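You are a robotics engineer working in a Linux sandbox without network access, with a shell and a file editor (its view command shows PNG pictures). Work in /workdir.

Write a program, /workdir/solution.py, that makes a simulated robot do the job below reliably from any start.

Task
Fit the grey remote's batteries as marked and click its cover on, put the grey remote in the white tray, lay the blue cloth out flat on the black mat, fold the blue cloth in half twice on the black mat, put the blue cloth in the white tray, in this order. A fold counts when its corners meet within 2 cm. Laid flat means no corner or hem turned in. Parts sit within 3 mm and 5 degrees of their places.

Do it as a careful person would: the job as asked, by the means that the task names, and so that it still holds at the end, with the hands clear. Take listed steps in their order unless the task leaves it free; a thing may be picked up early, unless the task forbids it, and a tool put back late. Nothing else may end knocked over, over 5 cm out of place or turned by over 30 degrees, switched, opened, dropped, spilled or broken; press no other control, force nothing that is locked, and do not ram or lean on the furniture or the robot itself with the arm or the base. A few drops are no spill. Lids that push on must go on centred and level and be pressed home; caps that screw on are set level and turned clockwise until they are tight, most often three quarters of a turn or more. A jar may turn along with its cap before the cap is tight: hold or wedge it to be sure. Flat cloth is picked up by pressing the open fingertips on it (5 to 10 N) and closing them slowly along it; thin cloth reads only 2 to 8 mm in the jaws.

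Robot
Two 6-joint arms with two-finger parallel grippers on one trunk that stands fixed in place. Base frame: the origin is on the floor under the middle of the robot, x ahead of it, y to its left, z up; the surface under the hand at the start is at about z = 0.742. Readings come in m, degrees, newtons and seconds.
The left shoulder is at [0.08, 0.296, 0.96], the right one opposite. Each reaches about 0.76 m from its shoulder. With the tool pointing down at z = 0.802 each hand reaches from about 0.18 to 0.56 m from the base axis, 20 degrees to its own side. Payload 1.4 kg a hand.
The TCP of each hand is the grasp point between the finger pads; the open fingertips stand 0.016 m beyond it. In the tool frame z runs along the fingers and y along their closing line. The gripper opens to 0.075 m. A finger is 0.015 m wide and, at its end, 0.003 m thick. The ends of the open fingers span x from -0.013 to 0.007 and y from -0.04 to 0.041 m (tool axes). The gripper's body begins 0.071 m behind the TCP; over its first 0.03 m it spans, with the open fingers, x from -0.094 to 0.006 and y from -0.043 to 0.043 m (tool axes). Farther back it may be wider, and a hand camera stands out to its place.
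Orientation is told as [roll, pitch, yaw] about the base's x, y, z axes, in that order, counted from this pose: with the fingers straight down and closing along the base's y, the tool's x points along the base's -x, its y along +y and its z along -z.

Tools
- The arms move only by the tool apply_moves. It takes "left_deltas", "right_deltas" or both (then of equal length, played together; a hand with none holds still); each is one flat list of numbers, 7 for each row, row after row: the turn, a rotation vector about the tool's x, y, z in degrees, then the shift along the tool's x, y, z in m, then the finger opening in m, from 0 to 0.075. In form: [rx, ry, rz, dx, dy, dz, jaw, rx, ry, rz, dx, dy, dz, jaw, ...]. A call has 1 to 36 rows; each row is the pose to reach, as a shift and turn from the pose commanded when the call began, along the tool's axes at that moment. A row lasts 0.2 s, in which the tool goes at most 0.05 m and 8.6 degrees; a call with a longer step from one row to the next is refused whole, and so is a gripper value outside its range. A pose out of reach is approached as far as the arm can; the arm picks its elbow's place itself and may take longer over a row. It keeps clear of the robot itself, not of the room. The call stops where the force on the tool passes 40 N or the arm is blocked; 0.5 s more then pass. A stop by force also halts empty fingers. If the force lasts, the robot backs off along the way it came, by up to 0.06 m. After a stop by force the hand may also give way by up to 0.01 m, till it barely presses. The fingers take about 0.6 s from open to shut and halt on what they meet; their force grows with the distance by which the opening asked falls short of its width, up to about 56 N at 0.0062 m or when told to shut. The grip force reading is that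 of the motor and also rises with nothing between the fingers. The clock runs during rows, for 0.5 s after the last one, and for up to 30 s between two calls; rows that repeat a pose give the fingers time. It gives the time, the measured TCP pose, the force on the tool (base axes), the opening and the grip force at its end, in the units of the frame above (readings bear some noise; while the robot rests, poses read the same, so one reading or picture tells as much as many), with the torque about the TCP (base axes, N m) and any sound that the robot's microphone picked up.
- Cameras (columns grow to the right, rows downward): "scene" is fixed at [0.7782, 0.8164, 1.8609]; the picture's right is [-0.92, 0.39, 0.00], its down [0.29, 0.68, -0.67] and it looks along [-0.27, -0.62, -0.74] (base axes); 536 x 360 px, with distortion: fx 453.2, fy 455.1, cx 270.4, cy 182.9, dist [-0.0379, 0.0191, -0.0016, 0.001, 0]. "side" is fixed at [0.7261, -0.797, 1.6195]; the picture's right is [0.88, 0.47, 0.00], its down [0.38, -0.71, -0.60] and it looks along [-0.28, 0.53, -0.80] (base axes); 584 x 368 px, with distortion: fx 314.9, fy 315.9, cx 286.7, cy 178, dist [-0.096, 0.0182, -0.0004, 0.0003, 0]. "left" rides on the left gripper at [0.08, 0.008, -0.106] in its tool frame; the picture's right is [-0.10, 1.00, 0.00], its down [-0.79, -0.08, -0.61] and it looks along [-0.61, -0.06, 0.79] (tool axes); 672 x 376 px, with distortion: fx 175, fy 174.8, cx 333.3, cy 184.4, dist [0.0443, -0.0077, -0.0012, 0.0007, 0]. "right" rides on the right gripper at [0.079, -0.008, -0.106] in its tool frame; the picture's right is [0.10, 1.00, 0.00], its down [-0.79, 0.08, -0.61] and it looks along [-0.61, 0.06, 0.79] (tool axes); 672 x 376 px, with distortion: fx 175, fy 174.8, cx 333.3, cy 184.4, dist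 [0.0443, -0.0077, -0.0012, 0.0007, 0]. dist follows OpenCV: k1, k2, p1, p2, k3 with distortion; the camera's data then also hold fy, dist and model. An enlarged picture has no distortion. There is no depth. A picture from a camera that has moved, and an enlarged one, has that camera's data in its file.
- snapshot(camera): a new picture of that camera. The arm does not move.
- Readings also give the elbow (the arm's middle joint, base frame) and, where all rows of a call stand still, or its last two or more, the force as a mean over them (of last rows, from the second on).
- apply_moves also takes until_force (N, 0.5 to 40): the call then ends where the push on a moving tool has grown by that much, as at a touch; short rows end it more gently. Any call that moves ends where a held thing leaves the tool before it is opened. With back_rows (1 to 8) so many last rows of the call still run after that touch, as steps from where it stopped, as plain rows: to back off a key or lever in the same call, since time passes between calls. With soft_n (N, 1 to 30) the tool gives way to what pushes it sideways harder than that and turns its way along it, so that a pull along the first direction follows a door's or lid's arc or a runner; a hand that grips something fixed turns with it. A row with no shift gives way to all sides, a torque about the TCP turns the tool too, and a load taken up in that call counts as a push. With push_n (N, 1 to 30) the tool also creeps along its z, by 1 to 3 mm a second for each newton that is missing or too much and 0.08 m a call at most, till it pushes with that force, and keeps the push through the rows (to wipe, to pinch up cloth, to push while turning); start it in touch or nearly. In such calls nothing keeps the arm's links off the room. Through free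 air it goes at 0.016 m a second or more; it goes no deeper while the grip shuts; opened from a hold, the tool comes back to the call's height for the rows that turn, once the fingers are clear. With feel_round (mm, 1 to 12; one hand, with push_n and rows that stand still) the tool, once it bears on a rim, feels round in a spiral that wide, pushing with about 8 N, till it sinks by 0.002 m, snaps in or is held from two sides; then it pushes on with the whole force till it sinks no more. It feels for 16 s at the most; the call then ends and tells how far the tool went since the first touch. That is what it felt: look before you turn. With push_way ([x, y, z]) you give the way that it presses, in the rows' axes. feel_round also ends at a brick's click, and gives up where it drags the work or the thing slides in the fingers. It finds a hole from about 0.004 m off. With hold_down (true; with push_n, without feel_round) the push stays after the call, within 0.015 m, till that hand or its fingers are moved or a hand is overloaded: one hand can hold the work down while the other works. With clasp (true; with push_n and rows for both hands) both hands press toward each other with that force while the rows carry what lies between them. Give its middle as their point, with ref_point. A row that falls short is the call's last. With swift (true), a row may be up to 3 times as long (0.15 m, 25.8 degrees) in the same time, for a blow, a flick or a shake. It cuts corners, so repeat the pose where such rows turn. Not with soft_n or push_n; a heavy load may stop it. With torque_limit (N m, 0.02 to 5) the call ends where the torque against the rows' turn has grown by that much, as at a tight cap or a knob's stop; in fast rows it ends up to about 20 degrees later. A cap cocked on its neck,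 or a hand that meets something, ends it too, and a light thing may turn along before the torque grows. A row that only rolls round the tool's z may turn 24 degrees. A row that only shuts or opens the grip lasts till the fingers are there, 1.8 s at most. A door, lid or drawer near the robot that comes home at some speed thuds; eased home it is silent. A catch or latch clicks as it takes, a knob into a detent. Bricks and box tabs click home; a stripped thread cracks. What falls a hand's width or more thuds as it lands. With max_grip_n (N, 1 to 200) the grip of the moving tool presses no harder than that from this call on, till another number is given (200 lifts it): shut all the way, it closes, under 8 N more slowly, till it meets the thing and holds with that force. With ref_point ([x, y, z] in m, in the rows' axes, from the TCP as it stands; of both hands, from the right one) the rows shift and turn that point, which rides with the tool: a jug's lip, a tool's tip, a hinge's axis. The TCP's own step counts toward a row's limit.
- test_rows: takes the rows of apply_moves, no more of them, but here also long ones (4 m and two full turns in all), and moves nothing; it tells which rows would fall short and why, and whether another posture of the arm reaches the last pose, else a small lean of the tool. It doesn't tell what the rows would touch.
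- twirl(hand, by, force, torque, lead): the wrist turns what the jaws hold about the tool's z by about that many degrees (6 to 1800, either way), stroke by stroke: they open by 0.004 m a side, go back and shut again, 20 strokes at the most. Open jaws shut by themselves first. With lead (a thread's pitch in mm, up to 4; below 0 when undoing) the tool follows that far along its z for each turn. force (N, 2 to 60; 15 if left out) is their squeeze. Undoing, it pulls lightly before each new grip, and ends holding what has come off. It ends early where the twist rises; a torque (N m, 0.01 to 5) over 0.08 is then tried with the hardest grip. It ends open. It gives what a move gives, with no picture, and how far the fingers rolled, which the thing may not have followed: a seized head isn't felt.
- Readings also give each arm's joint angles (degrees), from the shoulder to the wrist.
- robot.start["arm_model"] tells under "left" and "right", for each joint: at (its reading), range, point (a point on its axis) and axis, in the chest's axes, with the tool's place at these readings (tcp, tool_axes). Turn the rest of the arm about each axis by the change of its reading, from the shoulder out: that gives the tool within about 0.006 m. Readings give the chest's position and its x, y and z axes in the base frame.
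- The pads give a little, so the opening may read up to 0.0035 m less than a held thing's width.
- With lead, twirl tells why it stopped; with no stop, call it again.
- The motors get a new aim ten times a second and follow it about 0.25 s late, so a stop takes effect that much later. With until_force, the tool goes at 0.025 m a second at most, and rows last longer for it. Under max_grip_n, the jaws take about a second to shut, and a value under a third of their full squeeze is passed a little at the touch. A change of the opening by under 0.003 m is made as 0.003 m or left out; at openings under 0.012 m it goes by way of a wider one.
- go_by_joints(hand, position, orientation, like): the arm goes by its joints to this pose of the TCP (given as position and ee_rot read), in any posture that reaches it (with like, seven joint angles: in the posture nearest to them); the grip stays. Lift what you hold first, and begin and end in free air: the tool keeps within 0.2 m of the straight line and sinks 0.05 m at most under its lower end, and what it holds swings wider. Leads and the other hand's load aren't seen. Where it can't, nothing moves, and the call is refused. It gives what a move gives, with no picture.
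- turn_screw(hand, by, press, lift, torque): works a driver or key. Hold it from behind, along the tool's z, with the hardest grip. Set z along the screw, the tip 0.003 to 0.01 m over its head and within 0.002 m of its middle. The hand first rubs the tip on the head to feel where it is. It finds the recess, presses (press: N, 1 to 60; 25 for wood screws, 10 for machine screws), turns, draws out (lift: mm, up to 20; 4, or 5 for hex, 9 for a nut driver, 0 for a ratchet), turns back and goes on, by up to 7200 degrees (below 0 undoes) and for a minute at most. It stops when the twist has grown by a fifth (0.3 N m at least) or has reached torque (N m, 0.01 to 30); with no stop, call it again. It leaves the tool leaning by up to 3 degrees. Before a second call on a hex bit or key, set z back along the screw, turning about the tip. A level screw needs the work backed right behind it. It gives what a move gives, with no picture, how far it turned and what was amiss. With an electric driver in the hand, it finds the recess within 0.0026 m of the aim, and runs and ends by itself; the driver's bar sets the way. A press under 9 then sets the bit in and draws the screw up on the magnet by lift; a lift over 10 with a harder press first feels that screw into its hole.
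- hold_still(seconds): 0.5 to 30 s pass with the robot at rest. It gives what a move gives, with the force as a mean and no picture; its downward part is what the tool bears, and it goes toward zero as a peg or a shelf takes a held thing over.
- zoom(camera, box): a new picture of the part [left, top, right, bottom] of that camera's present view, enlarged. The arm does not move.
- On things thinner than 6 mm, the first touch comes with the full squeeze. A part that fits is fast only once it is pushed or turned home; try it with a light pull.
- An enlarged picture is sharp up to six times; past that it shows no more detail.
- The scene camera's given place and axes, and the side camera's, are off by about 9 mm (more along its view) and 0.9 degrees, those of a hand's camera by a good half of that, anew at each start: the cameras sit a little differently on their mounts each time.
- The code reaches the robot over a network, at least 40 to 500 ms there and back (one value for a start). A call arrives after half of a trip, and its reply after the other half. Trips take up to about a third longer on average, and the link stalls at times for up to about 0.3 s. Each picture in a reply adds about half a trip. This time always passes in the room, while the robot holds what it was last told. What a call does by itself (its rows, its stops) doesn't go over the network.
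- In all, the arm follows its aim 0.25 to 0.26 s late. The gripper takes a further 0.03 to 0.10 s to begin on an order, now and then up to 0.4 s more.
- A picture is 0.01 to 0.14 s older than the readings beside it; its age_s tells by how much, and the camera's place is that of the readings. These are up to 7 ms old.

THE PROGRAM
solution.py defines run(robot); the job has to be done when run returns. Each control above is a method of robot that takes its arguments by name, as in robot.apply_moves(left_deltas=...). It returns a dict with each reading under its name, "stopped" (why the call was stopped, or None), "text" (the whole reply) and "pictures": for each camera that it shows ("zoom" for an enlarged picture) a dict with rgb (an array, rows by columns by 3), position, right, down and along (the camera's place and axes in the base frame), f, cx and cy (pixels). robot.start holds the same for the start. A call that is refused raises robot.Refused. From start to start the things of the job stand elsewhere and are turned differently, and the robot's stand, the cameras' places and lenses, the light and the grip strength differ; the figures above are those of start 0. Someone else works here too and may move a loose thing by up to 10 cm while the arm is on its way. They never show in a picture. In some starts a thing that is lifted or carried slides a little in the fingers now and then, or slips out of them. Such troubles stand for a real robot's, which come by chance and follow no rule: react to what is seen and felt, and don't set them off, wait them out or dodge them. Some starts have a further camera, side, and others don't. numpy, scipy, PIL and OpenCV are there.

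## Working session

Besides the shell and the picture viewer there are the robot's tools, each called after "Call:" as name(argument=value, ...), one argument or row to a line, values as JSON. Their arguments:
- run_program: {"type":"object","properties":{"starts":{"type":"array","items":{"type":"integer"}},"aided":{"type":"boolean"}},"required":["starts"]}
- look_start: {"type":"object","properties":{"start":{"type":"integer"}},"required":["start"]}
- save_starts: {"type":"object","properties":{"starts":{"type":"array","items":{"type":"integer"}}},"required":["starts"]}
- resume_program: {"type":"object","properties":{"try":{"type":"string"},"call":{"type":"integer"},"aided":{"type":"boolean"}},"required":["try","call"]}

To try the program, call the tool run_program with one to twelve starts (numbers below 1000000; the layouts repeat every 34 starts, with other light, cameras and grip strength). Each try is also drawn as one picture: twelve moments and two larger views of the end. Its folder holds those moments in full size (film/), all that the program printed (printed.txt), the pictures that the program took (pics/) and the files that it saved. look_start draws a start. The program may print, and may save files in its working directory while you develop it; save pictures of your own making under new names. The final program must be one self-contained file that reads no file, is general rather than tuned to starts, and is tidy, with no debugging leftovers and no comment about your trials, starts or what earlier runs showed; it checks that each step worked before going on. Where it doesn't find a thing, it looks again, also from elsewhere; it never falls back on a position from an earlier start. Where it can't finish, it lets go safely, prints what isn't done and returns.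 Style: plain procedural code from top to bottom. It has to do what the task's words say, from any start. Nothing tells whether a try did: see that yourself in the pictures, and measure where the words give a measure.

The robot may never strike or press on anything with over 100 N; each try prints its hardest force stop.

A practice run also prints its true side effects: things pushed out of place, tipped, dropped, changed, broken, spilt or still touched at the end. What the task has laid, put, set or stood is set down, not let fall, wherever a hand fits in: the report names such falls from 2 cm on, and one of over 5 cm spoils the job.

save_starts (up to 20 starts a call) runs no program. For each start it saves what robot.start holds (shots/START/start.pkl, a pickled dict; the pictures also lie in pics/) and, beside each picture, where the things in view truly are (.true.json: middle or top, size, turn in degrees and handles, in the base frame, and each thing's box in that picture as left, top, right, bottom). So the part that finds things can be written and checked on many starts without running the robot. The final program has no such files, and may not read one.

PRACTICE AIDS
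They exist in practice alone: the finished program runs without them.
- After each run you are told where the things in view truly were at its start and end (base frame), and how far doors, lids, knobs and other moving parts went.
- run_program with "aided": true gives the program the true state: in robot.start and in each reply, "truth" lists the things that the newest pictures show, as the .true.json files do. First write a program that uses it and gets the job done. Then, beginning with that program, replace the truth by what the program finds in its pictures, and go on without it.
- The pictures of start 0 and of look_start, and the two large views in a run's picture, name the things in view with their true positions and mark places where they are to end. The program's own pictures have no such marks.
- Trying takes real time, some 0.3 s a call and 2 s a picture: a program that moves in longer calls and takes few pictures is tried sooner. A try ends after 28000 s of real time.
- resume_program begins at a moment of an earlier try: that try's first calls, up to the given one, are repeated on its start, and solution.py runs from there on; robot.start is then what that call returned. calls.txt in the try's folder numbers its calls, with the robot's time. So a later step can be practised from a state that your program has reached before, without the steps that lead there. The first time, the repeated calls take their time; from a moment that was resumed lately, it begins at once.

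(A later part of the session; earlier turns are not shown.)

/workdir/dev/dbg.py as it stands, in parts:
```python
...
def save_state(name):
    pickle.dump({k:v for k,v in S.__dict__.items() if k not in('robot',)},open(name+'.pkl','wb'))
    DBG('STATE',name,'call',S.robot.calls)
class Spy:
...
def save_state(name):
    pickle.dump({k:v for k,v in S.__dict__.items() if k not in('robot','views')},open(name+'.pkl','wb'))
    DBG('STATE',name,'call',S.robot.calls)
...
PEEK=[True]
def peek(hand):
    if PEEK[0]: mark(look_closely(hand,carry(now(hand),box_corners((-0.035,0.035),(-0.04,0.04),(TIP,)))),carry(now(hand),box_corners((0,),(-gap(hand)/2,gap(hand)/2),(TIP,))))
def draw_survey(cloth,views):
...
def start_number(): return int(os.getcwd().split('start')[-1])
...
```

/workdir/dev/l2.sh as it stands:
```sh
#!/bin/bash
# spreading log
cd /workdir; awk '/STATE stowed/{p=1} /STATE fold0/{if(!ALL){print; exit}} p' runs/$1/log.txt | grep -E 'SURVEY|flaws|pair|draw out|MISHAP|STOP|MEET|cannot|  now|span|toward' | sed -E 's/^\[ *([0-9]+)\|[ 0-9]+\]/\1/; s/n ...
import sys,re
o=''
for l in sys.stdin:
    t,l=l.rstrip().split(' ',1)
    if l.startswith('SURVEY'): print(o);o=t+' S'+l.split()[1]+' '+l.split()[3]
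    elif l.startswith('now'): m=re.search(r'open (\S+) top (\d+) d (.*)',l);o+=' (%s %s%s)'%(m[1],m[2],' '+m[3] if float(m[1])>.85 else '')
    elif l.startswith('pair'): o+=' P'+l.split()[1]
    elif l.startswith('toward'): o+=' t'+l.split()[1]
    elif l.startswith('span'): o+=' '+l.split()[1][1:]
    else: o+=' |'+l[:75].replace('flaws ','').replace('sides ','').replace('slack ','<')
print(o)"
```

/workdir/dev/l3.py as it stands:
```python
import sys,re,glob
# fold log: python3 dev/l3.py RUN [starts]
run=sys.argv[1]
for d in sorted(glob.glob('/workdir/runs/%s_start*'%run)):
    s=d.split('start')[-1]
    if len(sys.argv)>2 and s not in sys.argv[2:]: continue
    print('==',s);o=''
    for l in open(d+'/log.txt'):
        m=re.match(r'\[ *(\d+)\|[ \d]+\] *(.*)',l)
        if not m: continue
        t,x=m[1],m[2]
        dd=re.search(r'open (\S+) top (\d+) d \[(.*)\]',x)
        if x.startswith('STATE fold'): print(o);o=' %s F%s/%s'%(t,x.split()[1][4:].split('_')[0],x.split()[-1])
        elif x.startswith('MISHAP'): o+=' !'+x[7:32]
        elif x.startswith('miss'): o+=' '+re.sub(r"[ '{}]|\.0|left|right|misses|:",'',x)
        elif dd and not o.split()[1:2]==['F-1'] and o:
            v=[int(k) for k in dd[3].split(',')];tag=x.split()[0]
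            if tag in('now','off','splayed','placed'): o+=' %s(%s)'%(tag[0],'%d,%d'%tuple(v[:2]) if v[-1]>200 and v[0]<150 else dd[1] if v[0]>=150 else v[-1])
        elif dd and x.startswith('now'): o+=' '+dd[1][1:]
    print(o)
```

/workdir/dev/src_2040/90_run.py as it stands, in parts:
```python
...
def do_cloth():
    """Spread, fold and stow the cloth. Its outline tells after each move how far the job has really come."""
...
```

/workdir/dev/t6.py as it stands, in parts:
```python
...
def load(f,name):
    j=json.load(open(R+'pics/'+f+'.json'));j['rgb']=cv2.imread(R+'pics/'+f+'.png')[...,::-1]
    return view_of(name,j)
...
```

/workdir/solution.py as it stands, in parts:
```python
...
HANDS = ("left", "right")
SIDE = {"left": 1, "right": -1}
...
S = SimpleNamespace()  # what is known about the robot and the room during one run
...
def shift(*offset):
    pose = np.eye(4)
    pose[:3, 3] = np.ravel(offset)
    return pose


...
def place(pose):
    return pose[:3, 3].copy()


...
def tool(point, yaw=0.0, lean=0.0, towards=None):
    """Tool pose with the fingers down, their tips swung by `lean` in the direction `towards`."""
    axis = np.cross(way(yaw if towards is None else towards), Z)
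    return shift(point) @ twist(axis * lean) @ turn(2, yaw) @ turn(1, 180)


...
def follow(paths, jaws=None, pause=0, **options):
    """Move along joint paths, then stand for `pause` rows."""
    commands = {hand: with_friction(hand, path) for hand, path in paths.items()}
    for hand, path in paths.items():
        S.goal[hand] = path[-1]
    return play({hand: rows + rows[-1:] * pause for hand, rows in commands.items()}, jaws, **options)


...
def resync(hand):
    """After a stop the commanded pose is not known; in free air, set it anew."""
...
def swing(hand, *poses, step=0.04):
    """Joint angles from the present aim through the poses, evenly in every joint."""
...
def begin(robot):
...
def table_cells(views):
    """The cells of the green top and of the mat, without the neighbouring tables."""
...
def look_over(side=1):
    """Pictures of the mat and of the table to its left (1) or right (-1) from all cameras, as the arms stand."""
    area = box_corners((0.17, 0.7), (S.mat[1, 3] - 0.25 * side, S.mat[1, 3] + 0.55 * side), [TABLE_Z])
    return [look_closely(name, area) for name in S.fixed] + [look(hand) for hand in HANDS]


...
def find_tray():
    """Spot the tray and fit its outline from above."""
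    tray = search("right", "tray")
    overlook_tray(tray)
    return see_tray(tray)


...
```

```bash
cd /workdir; cat > dev/cl2.py <<'E'
# cloth only, with the calibration of run 136
@guard
def run(robot):
    begin(Spy(robot));S.place,S.filled,S.load,S.holds,S.fallen={},[],None,[],set()
    c=pickle.load(open('/workdir/runs/136_start%d/cal.pkl'%start_number(),'rb'))
    for k in ('errors','fixed','mat','tint','lens'): setattr(S,k,c[k])
    for hand in HANDS: resync(hand)
    follow({hand: swing(hand, tool([0.27, 0.42 * SIDE[hand], 1.0], 10 * SIDE[hand], 10)) for hand in HANDS}, pause=2)
    S.table=table_cells(look_over());PEEK[0]=False
    t=find_tray();S.place['remote']=t@shift(.103,0,0);save_state('stowed')
    do_cloth();save_state('end')
E
cat > dev/p.py <<'E'
P=SimpleNamespace(d2=.035,o2=.04,k2=.005,x2=.002,apart=.01,n=22,iron=3,T=660,depth=.02)
E
sed -i 's/S.reading\[.t.\] > P.T + 450/S.reading["t"] > P.T + 330/' src/90_run.py
sed -i 's/^    if PEEK\[0\]: mark(look_closely(hand,carry/    if 0: mark(look_closely(hand,carry/' dev/dbg.py
dev/b.sh src/[1-9]*.py dev/dbg.py dev/p.py dev/cl2.py; python3 -m pyflakes solution.py 2>/dev/null | grep -v "redefinition\|unused" | head; ls runs/136_start7[2-9]/cal.pkl runs/136_start8[0-3]/cal.pkl | wc -l; python3 -c "
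import pickle;print(pickle.load(open('runs/136_start72/cal.pkl','rb')).keys())"
```

```text
12
dict_keys(['heard', 'unsure', 'wary', 'grazed', 'motor', 'link', 'lens', 'mount', 'fixed', 'tint', 'errors', 'reading', 'jaw', 'goal', 'command', 'place', 'marks', 'aside', 'filled', 'fallen', 'load', 'holds', 'mat'])
```

```bash
cd /workdir; cat > dev/names.py <<'E'
import ast,builtins,symtable,sys
src=open('/workdir/solution.py').read();top=symtable.symtable(src,'s','exec')
defined={s.get_name() for s in top.get_symbols() if s.is_assigned() or s.is_imported() or s.is_namespace()};used=set()
def walk(t):
    for s in t.get_symbols():
        if s.is_referenced() and (s.is_global() or t is top):
            used.add(s.get_name())
            if s.get_name() not in defined and not hasattr(builtins,s.get_name()): print('undefined',s.get_name(),'in',t.get_name())
    for c in t.get_children(): walk(c)
walk(top)
if len(sys.argv)>1: print('unused',sorted(defined-used))
E
python3 dev/names.py 1; sed -n 44,130p src/80_cloth.py | cut -c1-170 | grep -n "wanted\|target\|middle"
```

```text
unused ['bench', 'near_edge', 'old_state', 'on_plane', 'rest', 'run', 'sys', 'tcloth']
1:    Returns both corners, the ways of the hems from the right one, the middle between the layers' tips there,
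19:    middle = tip - other / 2 @ ways
20:    return left, tip - np.maximum(other, 0) @ ways, ways, middle, middle - inset / 2 @ ways
34:    left, right, ways, middle, target = square_up(cloth)
41:        return target + ahead * inward - back * across
79:    align_flap(right, ways, middle)
82:def align_flap(corner, ways, middle):
83:    """Slide the turned-over layers till their tips lie about the point `middle`; the lower layers end at `corner`."""
87:        miss = ways @ (tip - middle) - np.where(overhang, np.maximum(inset, 0) / 2, 0); DBG('  miss', np.round(inset * 1000), overhang, np.round(miss * 1000))
```

Call:
run_program(
  starts=[72,73,74,75,76,77,78,79,80,81,82,83],
  aided=true,
)

```text
start 72: the program ran to its end; ended at 805 s after 574 calls; force stops 0; side effects: none; picture: runs/137_start72/film.png
truly, at the start (base frame, m): grey remote middle [0.406, 0.245, 0.751], turned -90.0 degrees; red battery middle [0.266, 0.211, 0.747], turned 67.0 degrees; red battery middle [0.499, 0.211, 0.747], turned 94.0 degrees; battery cover middle [0.332, 0.176, 0.746], turned 167.0 degrees; white tray top [0.484, -0.442, 0.744], turned -93.0 degrees; blue cloth middle [0.661, 0.272, 0.76], its own corners [[0.583, 0.326, 0.741], [0.57, 0.221, 0.741], [0.72, 0.245, 0.741], [0.697, 0.37, 0.741]], 25% lying open; black mat top [0.486, -0.08, 0.742], turned -90.0 degrees; battery rest middle [0.319, 0.3, 0.745], turned -90.0 degrees
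truly, at the end (base frame, m): grey remote middle [0.406, 0.245, 0.751], turned -90.0 degrees; red battery middle [0.266, 0.211, 0.747], turned 67.0 degrees; red battery middle [0.499, 0.211, 0.747], turned 94.0 degrees; battery cover middle [0.332, 0.176, 0.746], turned 167.0 degrees; white tray top [0.484, -0.442, 0.744], turned -93.0 degrees; blue cloth middle [0.499, -0.423, 0.755], its own corners [[0.423, -0.483, 0.745], [0.422, -0.465, 0.745], [0.45, -0.482, 0.747], [0.428, -0.513, 0.745]], 23% lying open; black mat top [0.486, -0.08, 0.742], turned -90.0 degrees; white tray middle [0.484, -0.442, 0.752], turned -93.0 degrees; battery rest middle [0.319, 0.3, 0.745], turned -90.0 degrees; round lens middle [0.386, -0.755, 0.758], turned -90.0 degrees; round lens middle [0.336, -0.755, 0.758], turned -90.0 degrees; round lens middle [0.386, -0.795, 0.758], turned -90.0 degrees; round lens middle [0.336, -0.795, 0.758], turned -90.0 degrees
the cloth has moved; trying again
the cloth has moved; drawing the cloth out with one hand

start 73: the program ran to its end; ended at 702 s after 518 calls; force stops 0; side effects: none; picture: runs/137_start73/film.png
truly, at the start (base frame, m): grey remote middle [0.374, 0.261, 0.752], turned -105.0 degrees; red battery middle [0.229, 0.31, 0.747], turned -67.0 degrees; red battery middle [0.373, 0.436, 0.747], turned -39.0 degrees; battery cover middle [0.246, 0.233, 0.746], turned -108.0 degrees; white tray top [0.503, -0.414, 0.744], turned -71.0 degrees; blue cloth middle [0.554, 0.313, 0.762], its own corners [[0.455, 0.348, 0.741], [0.481, 0.244, 0.741], [0.615, 0.288, 0.742], [0.55, 0.426, 0.741]], 24% lying open; black mat top [0.436, -0.03, 0.742], turned -90.0 degrees; battery rest middle [0.269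, 0.35, 0.745], turned -90.0 degrees
truly, at the end (base frame, m): grey remote middle [0.374, 0.261, 0.752], turned -105.0 degrees; red battery middle [0.229, 0.31, 0.747], turned -67.0 degrees; red battery middle [0.373, 0.436, 0.747], turned -39.0 degrees; battery cover middle [0.246, 0.233, 0.746], turned -108.0 degrees; white tray top [0.503, -0.415, 0.744], turned -71.0 degrees; blue cloth middle [0.526, -0.404, 0.752], its own corners [[0.511, -0.498, 0.748], [0.514, -0.502, 0.746], [0.516, -0.502, 0.745], [0.521, -0.505, 0.754]], 24% lying open; black mat top [0.436, -0.03, 0.742], turned -90.0 degrees; white tray middle [0.503, -0.415, 0.752], turned -71.0 degrees; battery rest middle [0.269, 0.35, 0.745], turned -90.0 degrees; round lens middle [0.336, -0.705, 0.758], turned -90.0 degrees; round lens middle [0.286, -0.705, 0.758], turned -90.0 degrees; round lens middle [0.336, -0.745, 0.758], turned -90.0 degrees; round lens middle [0.286, -0.745, 0.758], turned -90.0 degrees; small white reflector middle [0.476, -0.795, 0.749], turned -90.0 degrees; round lens middle [0.336, -0.785, 0.758], turned -90.0 degrees

start 74: the program ran to its end; ended at 833 s after 557 calls; force stops 0; side effects: none; picture: runs/137_start74/film.png
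truly, at the start (base frame, m): grey remote middle [0.435, 0.175, 0.751], turned -81.0 degrees; red battery middle [0.342, 0.366, 0.747], turned -64.0 degrees; red battery middle [0.525, 0.309, 0.747], turned 86.0 degrees; battery cover middle [0.303, 0.148, 0.746], turned -129.0 degrees; white tray top [0.47, -0.489, 0.744], turned -96.0 degrees; blue cloth middle [0.642, 0.252, 0.763], its own corners [[0.552, 0.298, 0.741], [0.576, 0.18, 0.741], [0.687, 0.23, 0.81], [0.634, 0.342, 0.741]], 22% lying open; black mat top [0.486, -0.13, 0.742], turned -90.0 degrees; battery rest middle [0.319, 0.25, 0.745], turned -90.0 degrees
truly, at the end (base frame, m): grey remote middle [0.428, 0.231, 0.751], turned -89.0 degrees; red battery middle [0.342, 0.366, 0.747], turned -64.0 degrees; red battery middle [0.525, 0.309, 0.747], turned 86.0 degrees; battery cover middle [0.303, 0.148, 0.746], turned -129.0 degrees; white tray top [0.47, -0.489, 0.744], turned -96.0 degrees; blue cloth middle [0.481, -0.476, 0.749], its own corners [[0.407, -0.549, 0.745], [0.403, -0.547, 0.76], [0.399, -0.544, 0.752], [0.41, -0.553, 0.745]], 25% lying open; black mat top [0.486, -0.13, 0.742], turned -90.0 degrees; white tray middle [0.47, -0.489, 0.752], turned -96.0 degrees; battery rest middle [0.319, 0.25, 0.745], turned -90.0 degrees; round lens middle [0.386, -0.805, 0.758], turned -90.0 degrees; round lens middle [0.336, -0.805, 0.758], turned -90.0 degrees; round lens middle [0.386, -0.845, 0.758], turned -90.0 degrees; round lens middle [0.336, -0.845, 0.758], turned -90.0 degrees
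the cloth is not where it was; drawing the cloth out with one hand

start 75: the program ran to its end; ended at 832 s after 497 calls; force stops 0; side effects: none; picture: runs/137_start75/film.png
truly, at the start (base frame, m): grey remote middle [0.45, 0.211, 0.752], turned -77.0 degrees; red battery middle [0.295, 0.245, 0.747], turned 2.0 degrees; red battery middle [0.472, 0.393, 0.747], turned -5.0 degrees; battery cover middle [0.291, 0.175, 0.746], turned 105.0 degrees; white tray top [0.45, -0.471, 0.744], turned -105.0 degrees; blue cloth middle [0.641, 0.314, 0.761], its own corners [[0.551, 0.368, 0.741], [0.567, 0.254, 0.741], [0.711, 0.283, 0.742], [0.632, 0.405, 0.741]], 25% lying open; black mat top [0.486, -0.08, 0.742], turned -90.0 degrees; battery rest middle [0.319, 0.3, 0.745], turned -90.0 degrees
truly, at the end (base frame, m): grey remote middle [0.448, 0.241, 0.751], turned -70.0 degrees; red battery middle [0.295, 0.245, 0.747], turned 2.0 degrees; red battery middle [0.472, 0.393, 0.747], turned -5.0 degrees; battery cover middle [0.291, 0.175, 0.746], turned 105.0 degrees; white tray top [0.45, -0.471, 0.744], turned -105.0 degrees; blue cloth middle [0.414, -0.18, 0.753], its own corners [[0.33, -0.241, 0.743], [0.333, -0.207, 0.743], [0.393, -0.279, 0.756], [0.379, -0.245, 0.743]], 23% lying open; black mat top [0.486, -0.08, 0.742], turned -90.0 degrees; battery rest middle [0.319, 0.3, 0.745], turned -90.0 degrees; white tray middle [0.45, -0.471, 0.752], turned -105.0 degrees
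the cloth is not where it was; drawing the cloth out with one hand

start 76: the program ran to its end; ended at 656 s after 466 calls; force stops 0; side effects: none; picture: runs/137_start76/film.png
truly, at the start (base frame, m): grey remote middle [0.406, 0.235, 0.751], turned -92.0 degrees; red battery middle [0.48, 0.271, 0.747], turned 59.0 degrees; red battery middle [0.283, 0.205, 0.747], turned -93.0 degrees; battery cover middle [0.329, 0.208, 0.746], turned -85.0 degrees; white tray top [0.534, -0.468, 0.744], turned -84.0 degrees; blue cloth middle [0.645, 0.217, 0.76], its own corners [[0.569, 0.257, 0.741], [0.577, 0.153, 0.741], [0.719, 0.204, 0.741], [0.62, 0.285, 0.753]], 26% lying open; black mat top [0.486, -0.08, 0.742], turned -90.0 degrees; battery rest middle [0.319, 0.3, 0.745], turned -90.0 degrees
truly, at the end (base frame, m): grey remote middle [0.385, 0.311, 0.751], turned -102.0 degrees; red battery middle [0.426, 0.304, 0.747], turned 59.0 degrees; red battery middle [0.283, 0.205, 0.747], turned -93.0 degrees; battery cover middle [0.324, 0.21, 0.746], turned -79.0 degrees; white tray top [0.534, -0.468, 0.744], turned -84.0 degrees; blue cloth middle [0.548, -0.463, 0.753], its own corners [[0.478, -0.542, 0.745], [0.486, -0.548, 0.745], [0.495, -0.546, 0.745], [0.51, -0.513, 0.745]], 23% lying open; black mat top [0.486, -0.08, 0.742], turned -90.0 degrees; white tray middle [0.534, -0.468, 0.752], turned -84.0 degrees; battery rest middle [0.318, 0.301, 0.745], turned -90.0 degrees; round lens middle [0.386, -0.755, 0.758], turned -90.0 degrees; round lens middle [0.336, -0.755, 0.758], turned -90.0 degrees; round lens middle [0.386, -0.795, 0.758], turned -90.0 degrees; round lens middle [0.336, -0.795, 0.758], turned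 -90.0 degrees; round lens middle [0.386, -0.835, 0.758], turned -90.0 degrees
the cloth is not where it was; drawing the cloth out with one hand
the cloth has moved; trying again

start 77: the program ran to its end; ended at 771 s after 488 calls; force stops 0; side effects: hb remote was dropped, not set down; grey remote was let fall 28 cm into its place; picture: runs/137_start77/film.png
truly, at the start (base frame, m): grey remote middle [0.404, 0.045, 0.753], turned 116.0 degrees; red battery middle [0.354, 0.203, 0.755], turned 95.0 degrees; red battery middle [0.46, 0.181, 0.747], turned -167.0 degrees; battery cover middle [0.297, 0.072, 0.746], turned -79.0 degrees; white tray top [0.504, -0.526, 0.744], turned -90.0 degrees; blue cloth middle [0.615, 0.141, 0.767], its own corners [[0.514, 0.179, 0.749], [0.556, 0.065, 0.741], [0.679, 0.111, 0.741], [0.604, 0.243, 0.741]], 21% lying open; black mat top [0.486, -0.18, 0.742], turned -90.0 degrees; battery rest middle [0.371, 0.237, 0.745], turned -84.0 degrees
truly, at the end (base frame, m): grey remote middle [0.542, -0.069, 0.753], turned 60.0 degrees; red battery middle [0.354, 0.203, 0.755], turned 95.0 degrees; red battery middle [0.46, 0.181, 0.747], turned -167.0 degrees; battery cover middle [0.277, 0.057, 0.746], turned -79.0 degrees; white tray top [0.504, -0.526, 0.744], turned -90.0 degrees; blue cloth middle [0.412, -0.245, 0.747], its own corners [[0.361, -0.34, 0.743], [0.345, -0.31, 0.743], [0.342, -0.308, 0.743], [0.325, -0.314, 0.747]], 28% lying open; black mat top [0.486, -0.18, 0.742], turned -90.0 degrees; battery rest middle [0.371, 0.237, 0.745], turned -84.0 degrees; white tray middle [0.504, -0.526, 0.752], turned -90.0 degrees
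the left arm was stopped on its way; drawing the cloth out with one hand

start 78: the program ran to its end; ended at 1021 s after 734 calls; force stops 1, the hardest at 40 N; side effects: none; picture: runs/137_start78/film.png
truly, at the start (base frame, m): grey remote middle [0.456, 0.295, 0.751], turned -90.0 degrees; red battery middle [0.353, 0.207, 0.747], turned -140.0 degrees; red battery middle [0.311, 0.287, 0.747], turned -90.0 degrees; battery cover middle [0.53, 0.24, 0.746], turned 72.0 degrees; white tray top [0.507, -0.42, 0.744], turned -86.0 degrees; blue cloth middle [0.687, 0.319, 0.766], its own corners [[0.601, 0.359, 0.741], [0.633, 0.24, 0.741], [0.757, 0.291, 0.741], [0.657, 0.409, 0.741]], 20% lying open; black mat top [0.536, -0.03, 0.742], turned -90.0 degrees; battery rest middle [0.369, 0.35, 0.745], turned -90.0 degrees
truly, at the end (base frame, m): grey remote middle [0.456, 0.295, 0.751], turned -90.0 degrees; red battery middle [0.353, 0.207, 0.747], turned -140.0 degrees; red battery middle [0.311, 0.287, 0.747], turned -90.0 degrees; battery cover middle [0.53, 0.24, 0.746], turned 72.0 degrees; white tray top [0.507, -0.42, 0.744], turned -86.0 degrees; blue cloth middle [0.548, -0.425, 0.755], its own corners [[0.486, -0.523, 0.752], [0.487, -0.521, 0.762], [0.479, -0.524, 0.745], [0.531, -0.273, 0.746]], 28% lying open; black mat top [0.536, -0.03, 0.742], turned -90.0 degrees; battery rest middle [0.369, 0.35, 0.745], turned -90.0 degrees; white tray middle [0.507, -0.42, 0.752], turned -86.0 degrees
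the cloth is not where it was; drawing the cloth out with one hand
the cloth could not be pinched; trying again
the cloth has moved; trying again
the cloth does not lie in the tray; trying again

start 79: the program ran to its end; ended at 763 s after 468 calls; force stops 0; side effects: none; picture: runs/137_start79/film.png
truly, at the start (base frame, m): grey remote middle [0.436, 0.161, 0.751], turned -170.0 degrees; red battery middle [0.43, 0.247, 0.747], turned 88.0 degrees; red battery middle [0.386, 0.301, 0.747], turned -176.0 degrees; battery cover middle [0.507, 0.281, 0.746], turned -65.0 degrees; white tray top [0.485, -0.506, 0.744], turned -95.0 degrees; blue cloth middle [0.638, 0.22, 0.761], its own corners [[0.545, 0.268, 0.741], [0.565, 0.168, 0.744], [0.69, 0.179, 0.741], [0.609, 0.29, 0.746]], 23% lying open; black mat top [0.536, -0.13, 0.742], turned -90.0 degrees; battery rest middle [0.369, 0.25, 0.745], turned -90.0 degrees
truly, at the end (base frame, m): grey remote middle [0.426, 0.177, 0.751], turned 174.0 degrees; red battery middle [0.43, 0.247, 0.747], turned 88.0 degrees; red battery middle [0.386, 0.301, 0.747], turned -176.0 degrees; battery cover middle [0.507, 0.281, 0.746], turned -65.0 degrees; white tray top [0.485, -0.506, 0.744], turned -95.0 degrees; blue cloth middle [0.525, -0.486, 0.754], its own corners [[0.428, -0.574, 0.745], [0.44, -0.573, 0.745], [0.45, -0.582, 0.745], [0.502, -0.38, 0.741]], 30% lying open; black mat top [0.536, -0.13, 0.742], turned -90.0 degrees; battery rest middle [0.369, 0.25, 0.745], turned -90.0 degrees; white tray middle [0.485, -0.506, 0.752], turned -95.0 degrees
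the cloth does not lie in the tray; trying again

start 80: the program ran to its end; ended at 975 s after 674 calls; force stops 0; side effects: none; picture: runs/137_start80/film.png
truly, at the start (base frame, m): grey remote middle [0.362, 0.276, 0.751], turned -86.0 degrees; red battery middle [0.295, 0.444, 0.747], turned 165.0 degrees; red battery middle [0.194, 0.224, 0.747], turned 14.0 degrees; battery cover middle [0.235, 0.164, 0.746], turned 91.0 degrees; white tray top [0.383, -0.463, 0.744], turned -81.0 degrees; blue cloth middle [0.57, 0.272, 0.76], its own corners [[0.472, 0.312, 0.741], [0.492, 0.195, 0.741], [0.627, 0.244, 0.741], [0.556, 0.346, 0.741]], 25% lying open; black mat top [0.386, -0.08, 0.742], turned -90.0 degrees; battery rest middle [0.219, 0.3, 0.745], turned -90.0 degrees
truly, at the end (base frame, m): grey remote middle [0.362, 0.276, 0.751], turned -86.0 degrees; red battery middle [0.295, 0.444, 0.747], turned 165.0 degrees; red battery middle [0.194, 0.224, 0.747], turned 14.0 degrees; battery cover middle [0.235, 0.164, 0.746], turned 91.0 degrees; white tray top [0.383, -0.463, 0.744], turned -81.0 degrees; blue cloth middle [0.404, -0.453, 0.75], its own corners [[0.349, -0.542, 0.751], [0.342, -0.545, 0.747], [0.343, -0.537, 0.746], [0.35, -0.534, 0.752]], 25% lying open; black mat top [0.386, -0.08, 0.742], turned -90.0 degrees; white tray middle [0.383, -0.463, 0.752], turned -81.0 degrees; battery rest middle [0.219, 0.3, 0.745], turned -90.0 degrees; round lens middle [0.286, -0.755, 0.758], turned -90.0 degrees; round lens middle [0.236, -0.755, 0.758], turned -90.0 degrees; round lens middle [0.286, -0.795, 0.758], turned -90.0 degrees; round lens middle [0.236, -0.795, 0.758], turned -90.0 degrees

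start 81: the program ran to its end; ended at 1046 s after 731 calls; force stops 0; side effects: none; picture: runs/137_start81/film.png
truly, at the start (base frame, m): grey remote middle [0.464, 0.182, 0.752], turned 83.0 degrees; red battery middle [0.403, 0.435, 0.747], turned 47.0 degrees; red battery middle [0.315, 0.414, 0.747], turned 20.0 degrees; battery cover middle [0.317, 0.175, 0.746], turned 19.0 degrees; white tray top [0.465, -0.444, 0.744], turned -90.0 degrees; blue cloth middle [0.654, 0.244, 0.759], its own corners [[0.574, 0.277, 0.741], [0.585, 0.182, 0.741], [0.719, 0.222, 0.741], [0.655, 0.336, 0.755]], 26% lying open; black mat top [0.486, -0.08, 0.742], turned -90.0 degrees; battery rest middle [0.319, 0.3, 0.745], turned -90.0 degrees
truly, at the end (base frame, m): grey remote middle [0.463, 0.182, 0.752], turned 83.0 degrees; red battery middle [0.403, 0.435, 0.747], turned 47.0 degrees; red battery middle [0.315, 0.414, 0.747], turned 20.0 degrees; battery cover middle [0.317, 0.175, 0.746], turned 19.0 degrees; white tray top [0.465, -0.444, 0.744], turned -90.0 degrees; blue cloth middle [0.493, -0.442, 0.754], its own corners [[0.426, -0.52, 0.751], [0.424, -0.517, 0.751], [0.448, -0.514, 0.748], [0.424, -0.515, 0.745]], 22% lying open; black mat top [0.486, -0.08, 0.742], turned -90.0 degrees; white tray middle [0.465, -0.444, 0.752], turned -90.0 degrees; battery rest middle [0.319, 0.3, 0.745], turned -90.0 degrees; round lens middle [0.386, -0.755, 0.758], turned -90.0 degrees; round lens middle [0.336, -0.755, 0.758], turned -90.0 degrees; round lens middle [0.386, -0.795, 0.758], turned -90.0 degrees; round lens middle [0.336, -0.795, 0.758], turned -90.0 degrees
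the cloth has moved; drawing the cloth out with one hand

start 82: the program ran to its end; ended at 685 s after 384 calls; force stops 0; side effects: none; picture: runs/137_start82/film.png
truly, at the start (base frame, m): grey remote middle [0.415, 0.453, 0.751], turned 96.0 degrees; red battery middle [0.252, 0.497, 0.747], turned -23.0 degrees; red battery middle [0.296, 0.246, 0.748], turned -79.0 degrees; battery cover middle [0.303, 0.319, 0.746], turned -171.0 degrees; white tray top [0.509, -0.366, 0.744], turned -76.0 degrees; blue cloth middle [0.606, 0.339, 0.761], its own corners [[0.537, 0.418, 0.741], [0.521, 0.295, 0.741], [0.633, 0.287, 0.741], [0.621, 0.434, 0.753]], 25% lying open; black mat top [0.436, 0.02, 0.742], turned -90.0 degrees; battery rest middle [0.269, 0.4, 0.745], turned -90.0 degrees
truly, at the end (base frame, m): grey remote middle [0.415, 0.453, 0.751], turned 96.0 degrees; red battery middle [0.252, 0.497, 0.747], turned -23.0 degrees; red battery middle [0.296, 0.246, 0.748], turned -79.0 degrees; battery cover middle [0.303, 0.319, 0.746], turned -171.0 degrees; white tray top [0.509, -0.366, 0.744], turned -76.0 degrees; blue cloth middle [0.459, -0.007, 0.745], its own corners [[0.35, -0.154, 0.767], [0.316, 0.122, 0.767], [0.614, 0.15, 0.743], [0.595, -0.155, 0.759]], 88% lying open; black mat top [0.436, 0.02, 0.742], turned -90.0 degrees; battery rest middle [0.269, 0.4, 0.745], turned -90.0 degrees; white tray middle [0.509, -0.366, 0.752], turned -76.0 degrees
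the cloth is not where it was; drawing the cloth out with one hand

start 83: the program ran to its end; ended at 676 s after 484 calls; force stops 0; side effects: none; picture: runs/137_start83/film.png
truly, at the start (base frame, m): grey remote middle [0.497, 0.149, 0.751], turned -85.0 degrees; red battery middle [0.419, 0.17, 0.747], turned -115.0 degrees; red battery middle [0.479, 0.266, 0.747], turned 20.0 degrees; battery cover middle [0.353, 0.073, 0.746], turned 159.0 degrees; white tray top [0.551, -0.524, 0.744], turned -91.0 degrees; blue cloth middle [0.718, 0.204, 0.761], its own corners [[0.615, 0.269, 0.741], [0.632, 0.158, 0.741], [0.765, 0.151, 0.742], [0.71, 0.304, 0.756]], 26% lying open; black mat top [0.536, -0.18, 0.742], turned -90.0 degrees; battery rest middle [0.366, 0.244, 0.745], turned -102.0 degrees
truly, at the end (base frame, m): grey remote middle [0.497, 0.149, 0.751], turned -85.0 degrees; red battery middle [0.419, 0.17, 0.747], turned -115.0 degrees; red battery middle [0.479, 0.266, 0.747], turned 20.0 degrees; battery cover middle [0.353, 0.073, 0.746], turned 159.0 degrees; white tray top [0.551, -0.524, 0.744], turned -91.0 degrees; blue cloth middle [0.517, -0.147, 0.76], its own corners [[0.475, -0.246, 0.746], [0.478, -0.232, 0.763], [0.476, -0.062, 0.745], [0.518, -0.202, 0.75]], 20% lying open; black mat top [0.536, -0.18, 0.742], turned -90.0 degrees; battery rest middle [0.366, 0.244, 0.745], turned -102.0 degrees; white tray middle [0.551, -0.524, 0.752], turned -91.0 degrees
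the left hand cannot reach [ 0.7   -0.089  1.089]; trying again
```

```bash
cd /workdir; python3 dev/l3.py 137 | cut -c1-260
```

```text
== 72
 .25 n(153) !the cloth has moved n(153) !the cloth has moved n(154) n(104,158) n(0.69) n(0.89) n(0.92) n(0.89) n(0.91)
 468 F0/315 p(21,30) o(21,30) n(21,30)
 554 F1/379 miss[4.1.][4.-5.] miss[21.0.][21.0.] miss[5.10.][5.10.] miss[1.19.][0.19.] miss[3.3.][3.3.] p(30) o(24) miss[-1.2.][FalseFalse][-3.1.] n(53)
 721 F2/506 p(33) o(27) s(44)
== 73
 .24 n(168) n(138,221) n(0.89) n(0.94) n(0.96)
 363 F0/255 p(2,13) o(2,13) n(2,13)
 423 F1/301 miss[3.2.][3.0.] miss[2.2.][-1.0.] miss[1.2.][-1.0.] miss[2.1.][-2.0.] miss[1.2.][0.0.] p(52) o(38) miss[25.2.][TrueTrue][8.-7.] miss[18.2.][FalseFalse][14.0.] miss[6.4.][TrueFalse][-2.3.] n(35)
 624 F2/452 p(28) o(32) s(19)
== 74
 .22 n(147) !the cloth is not where it n(47,123) n(83,175) n(0.72) n(0.96) n(0.98) n(0.98) n(0.98)
 515 F0/326 p(8,18) o(8,18) n(8,18)
 580 F1/372 miss[2.4.][0.4.] miss[2.9.][0.9.] miss[1.1.][0.-2.] p(62) o(26) miss[0.2.][TrueTrue][-7.-7.] miss[2.2.][FalseFalse][-0.-2.] n(10)
 744 F2/491 p(20) o(34) s(24)
== 75
 .25 n(125) !the cloth is not where it n(76,81) n(0.73) n(0.87) n(0.88) n(0.88) n(0.89) n(0.97)
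 571 F0/328 p(14,16) o(13,16) n(13,16)
 648 F1/378 miss[3.6.][3.6.] miss[1.2.][0.0.] p(61) o(42) miss[10.18.][TrueTrue][-5.-35.] miss[17.42.][TrueTrue][-8.-23.] miss[2.1.][TrueTrue][-4.-34.] n(95)
 830 F-1/497
== 76
 .26 n(130) !the cloth is not where it n(104,112) !the cloth has moved n(104,112) n(86,202) n(0.91) n(0.94)
 368 F0/249 p(10,30) o(10,30) n(10,30)
 428 F1/295 miss[1.9.][0.9.] miss[1.2.][0.-7.] p(35) o(32) miss[0.11.][TrueTrue][-18.-4.] miss[2.10.][FalseFalse][2.3.] n(30)
 570 F2/400 p(41) o(41) s(39)
== 77
 .21 n(30,95) !the left arm was stopped  n(38,155) n(140,290) n(0.77) n(0.94) n(0.94)
 452 F0/277 p(17,27) o(19,28) n(19,28)
 523 F1/323 miss[3.1.][3.0.] miss[10.2.][10.0.] miss[2.2.][0.0.] miss[4.8.][4.8.] miss[1.17.][0.17.] miss[3.3.][3.3.] p(47) o(61) miss[2.1.][FalseTrue][21.-42.] miss[1.2.][TrueFalse][-32.17.] miss[1.2.][TrueFalse][-14.-1.] n(45)
 769 F-1/488
== 78
 .2 n(141) n(145,182) !the cloth is not where it n(47,98) n(102,168) n(92,115) n(0.37) !the cloth could not be pi n(0.37) n(54,171) n(0.98) n(0.99) n(0.96) n(0.96) !the cloth has moved n(0.96) n(0.94)
 724 F0/503 p(8,24) o(8,22) n(8,22)
 790 F1/551 miss[22.5.][22.5.] miss[-0.11.][0.11.] miss[1.2.][0.0.] p(42) o(21) miss[2.2.][TrueTrue][-4.-4.] n(16)
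 936 F2/660 p(5,20) o(4,14) s(6,6) !the cloth does not lie in n(10,10)
 1020 F-1/734
== 79
 .23 n(162) n(79,135) n(0.93) n(0.94) n(0.94)
 393 F0/229 p(9,18) o(9,17) n(9,17)
 476 F1/277 miss[3.14.][3.14.] miss[3.7.][3.7.] miss[2.1.][0.-6.] p(43) o(34) miss[1.7.][TrueFalse][-18.22.] miss[5.4.][TrueFalse][-4.-2.] n(20)
 656 F2/394 p(5,15) o(4,6) s(8,15) !the cloth does not lie in n(12,13)
 760 F-1/468
== 80
 .25 n(73,86) n(68,203) n(0.76) n(0.91) n(0.95) n(0.93) n(0.95) n(0.97) n(0.98)
 626 F0/408 p(6,14) o(7,14) n(7,14)
 692 F1/458 miss[2.1.][0.0.] miss[2.1.][0.0.] miss[2.1.][0.0.] miss[1.1.][0.0.] miss[2.5.][0.5.] p(48) o(25) miss[2.20.][TrueFalse][-4.18.] miss[4.15.][FalseTrue][3.-7.] miss[3.15.][FalseTrue][1.-4.] n(16)
 891 F2/608 p(25) o(25) s(21)
== 81
 .26 n(140) !the cloth has moved n(11,63) n(21,174) n(71,81) n(0.97) n(0.94) n(0.93) n(0.92) n(0.92) n(0.92) n(0.97) n(0.96)
 713 F0/475 p(4,17) o(4,17) n(4,17)
 787 F1/525 miss[3.2.][3.0.] miss[3.1.][3.0.] miss[3.-1.][3.0.] miss[1.1.][0.0.] miss[2.2.][0.0.] p(44) o(33) miss[4.15.][TrueFalse][-3.14.] miss[7.6.][FalseFalse][3.2.] n(9)
 963 F2/665 p(19) o(21) s(23)
== 82
 .25 n(178) !the cloth is not where it n(177) n(56,169) n(0.86) n(0.93) n(0.9) n(0.97) n(0.88)
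== 83
 .26 n(49,105) n(95,191) n(0.78) n(0.98) n(0.99)
 341 F0/232 p(6,9) o(5,9) n(5,9)
 407 F1/280 miss[1.1.][0.0.] miss[2.7.][0.7.] miss[3.2.][3.-3.] p(48) o(31) miss[1.2.][TrueTrue][-15.-6.] miss[-1.22.][FalseTrue][-6.-0.] n(30)
 559 F-1/396 !the left hand cannot reac n(184)
```

```bash
cd /workdir; for s in 72 73 74 76 78 81; do tail -1 runs/137_start$s/log.txt | cut -c1-14; done | tr '\n' ' '; echo; for s in 72 73 74 75 76 77 79 80 81 82; do echo "== $s"; dev/l2.sh 137_start$s | grep -E '\(0\.(8[5-9]|9)|\(1\.0' | cut -c1-170; done
```

```text
[  804|2195] S [  702|1961] S [  832|2162] S [  656|1872] S  [ 1045|2572] S 
== 72
332 S8 0.93 (0.89 23 [282,294,297,304,405,427]) |[ 1 11 4 3] 5 [298 304 285 307] <9
361 S9 0.94 (0.92 25 [287,296,302,304,417,424]) |[1 8 4 4] 6 [299 309 279 311] <10 P0.26 .257 t-1
438 S10 0.92 (0.89 22 [274,284,301,309,407,421]) |[ 3 9 6 -1] 6 [277 315 288 306] <10
468 S11 0.94 (0.91 23 [276,289,303,315,416,421]) |[-0 6 4 -5] 8 [279 318 290 307] <10
== 73
240 S5 0.91 (0.89 30 [235,304,309,315,393,425]) |[ 7 13 -12 8] 38 [310 325 299 251] <9 P0.28 .278 t1
309 S6 0.97 (0.94 22 [290,299,299,300,416,425]) |[ 2 4 12 16] 6 [296 304 303 317] <10
363 S7 0.99 (0.96 16 [298,299,309,310,429,432]) |[6 3 4 8] 6 [305 311 301 312] <10
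== 74
375 S7 0.99 (0.96 18 [285,300,303,317,413,439]) |[ 4 -9 15 5] 5 [322 301 294 314] <9
406 S8 1.01 (0.98 16 [288,289,310,318,416,435]) |[ 6 -1 13 3] 8 [318 314 299 309] <10 P0.56 .264 t-1
484 S9 1.01 (0.98 19 [296,305,307,313,431,432]) |[ 7 17 3 5] 4 [318 315 308 304] <10
515 S10 1.02 (0.98 16 [304,309,309,312,431,442]) |[ 7 10 4 4] 4 [316 317 308 306] <10
== 75
332 S6 0.90 (0.87 27 [268,277,293,297,388,412]) |[11 4 24 -2] 12 [295 279 320 285] <9
394 S7 0.92 (0.88 19 [282,286,296,307,411,416]) |[ 6 3 14 -3] 5 [294 283 322 285] <10
429 S8 0.92 (0.88 18 [285,294,295,303,409,421]) |[ 8 3 8 -5] 6 [295 290 315 281] <10
490 S9 0.92 (0.89 16 [287,296,297,306,409,428]) |[ 7 2 7 -6] 6 [295 293 317 282] <10 P0.66 .269 t1
571 S10 1.00 (0.97 18 [302,305,310,313,433,436]) |[ 9 -4 7 1] 6 [309 308 303 311] <11
== 76
289 S7 0.94 (0.91 23 [274,288,297,307,404,419]) |[ 4 10 12 9] 8 [288 303 295 314] <9
368 S8 0.97 (0.94 18 [288,303,309,309,408,445]) |[-0 -3 9 9] 10 [284 310 306 316] <10
== 77
418 S7 0.96 (0.94 27 [291,294,304,307,421,424]) |[16 -1 3 3] 5 [302 307 301 302] <9
452 S8 0.96 (0.94 27 [299,302,303,303,419,434]) |[ 5 -3 4 0] 4 [300 308 302 299] <10
== 79
269 S5 0.98 (0.93 20 [288,292,296,311,411,429]) |[18 8 -4 8] 8 [300 306 308 308] <9
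359 S6 0.98 (0.94 14 [301,305,307,312,420,446]) |[10 1 -4 -2] 9 [298 307 303 308] <10
393 S7 0.98 (0.94 14 [301,308,308,312,424,445]) |[ 9 0 -3 -3] 9 [301 308 302 308] <10
== 80
306 S6 0.96 (0.91 31 [277,284,289,316,398,425]) |[ 4 17 7 10] 9 [298 283 311 322] <9
391 S7 0.99 (0.95 16 [287,295,312,316,425,430]) |[7 6 6 6] 5 [302 290 315 323] <10 P0.55 .273 t-1
466 S8 0.98 (0.93 25 [287,291,293,308,399,434]) |[ 6 13 -1 6] 16 [302 314 292 313] <10
498 S9 0.99 (0.95 25 [291,293,293,315,410,432]) |[ 5 5 -0 6] 17 [300 318 294 312] <10 P0.29 .265 t1
569 S10 1.02 (0.97 17 [287,304,309,312,426,430]) |[ 6 12 4 12] 6 [303 310 314 321] <11
626 S11 1.03 (0.98 17 [289,309,314,314,430,437]) |[8 5 3 9] 4 [304 314 318 318] <12
== 81
352 S7 0.97 (0.97 20 [295,299,304,314,424,433]) |[-10 3 11 7] 21 [313 288 305 306] <9
382 S8 0.97 (0.94 20 [293,304,304,314,419,440]) |[-9 3 2 7] 19 [309 294 303 303] <10 P0.6 .265 t1
453 S9 0.96 (0.93 16 [281,298,304,310,410,432]) |[3 6 7 4] 11 [301 298 293 317] <10
483 S10 0.96 (0.92 17 [279,300,304,310,410,432]) |[4 9 3 4] 11 [302 301 291 316] <10 P0.71 .261 t-1
556 S11 0.92 (0.92 26 [282,282,303,308,396,434]) |[-11 9 -6 3] 22 [292 291 289 306] <11
585 S12 0.94 (0.92 26 [283,283,309,314,407,433]) |[-13 4 -6 4] 21 [289 292 294 309] <12 P1.06 .267 t1
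654 S13 1.00 (0.97 18 [304,304,308,311,428,440]) |[-11 9 9 6] 17 [296 303 323 313] <12
713 S14 0.99 (0.96 17 [301,306,311,313,427,443]) |[-3 7 -2 6] 16 [298 308 315 305] <13
== 82
342 S6 0.88 (0.86 31 [249,267,294,318,353,435]) |[ 3 -5 17 14] 30 [327 292 270 277] <9
406 S7 0.96 (0.93 20 [261,264,313,316,357,448]) |[ 3 2 19 13] 28 [326 319 278 295] <10 P0.7 .257 t-1
524 S8 0.94 (0.9 25 [265,291,299,299,399,416]) |[ 3 11 2 11] 7 [307 312 281 298] <10
587 S9 1.00 (0.97 13 [283,300,302,314,415,432]) |[ 1 12 5 7] 2 [313 313 301 308] <10 P1.07 |STOP stopped in row 1 (right hand): the arm was blocked; the commanded pose |S
682 S10 0.90 (0.88 25 [245,278,300,306,393,403]) |[ 8 -3 14 2] 3 [289 303 264 315] <11
```

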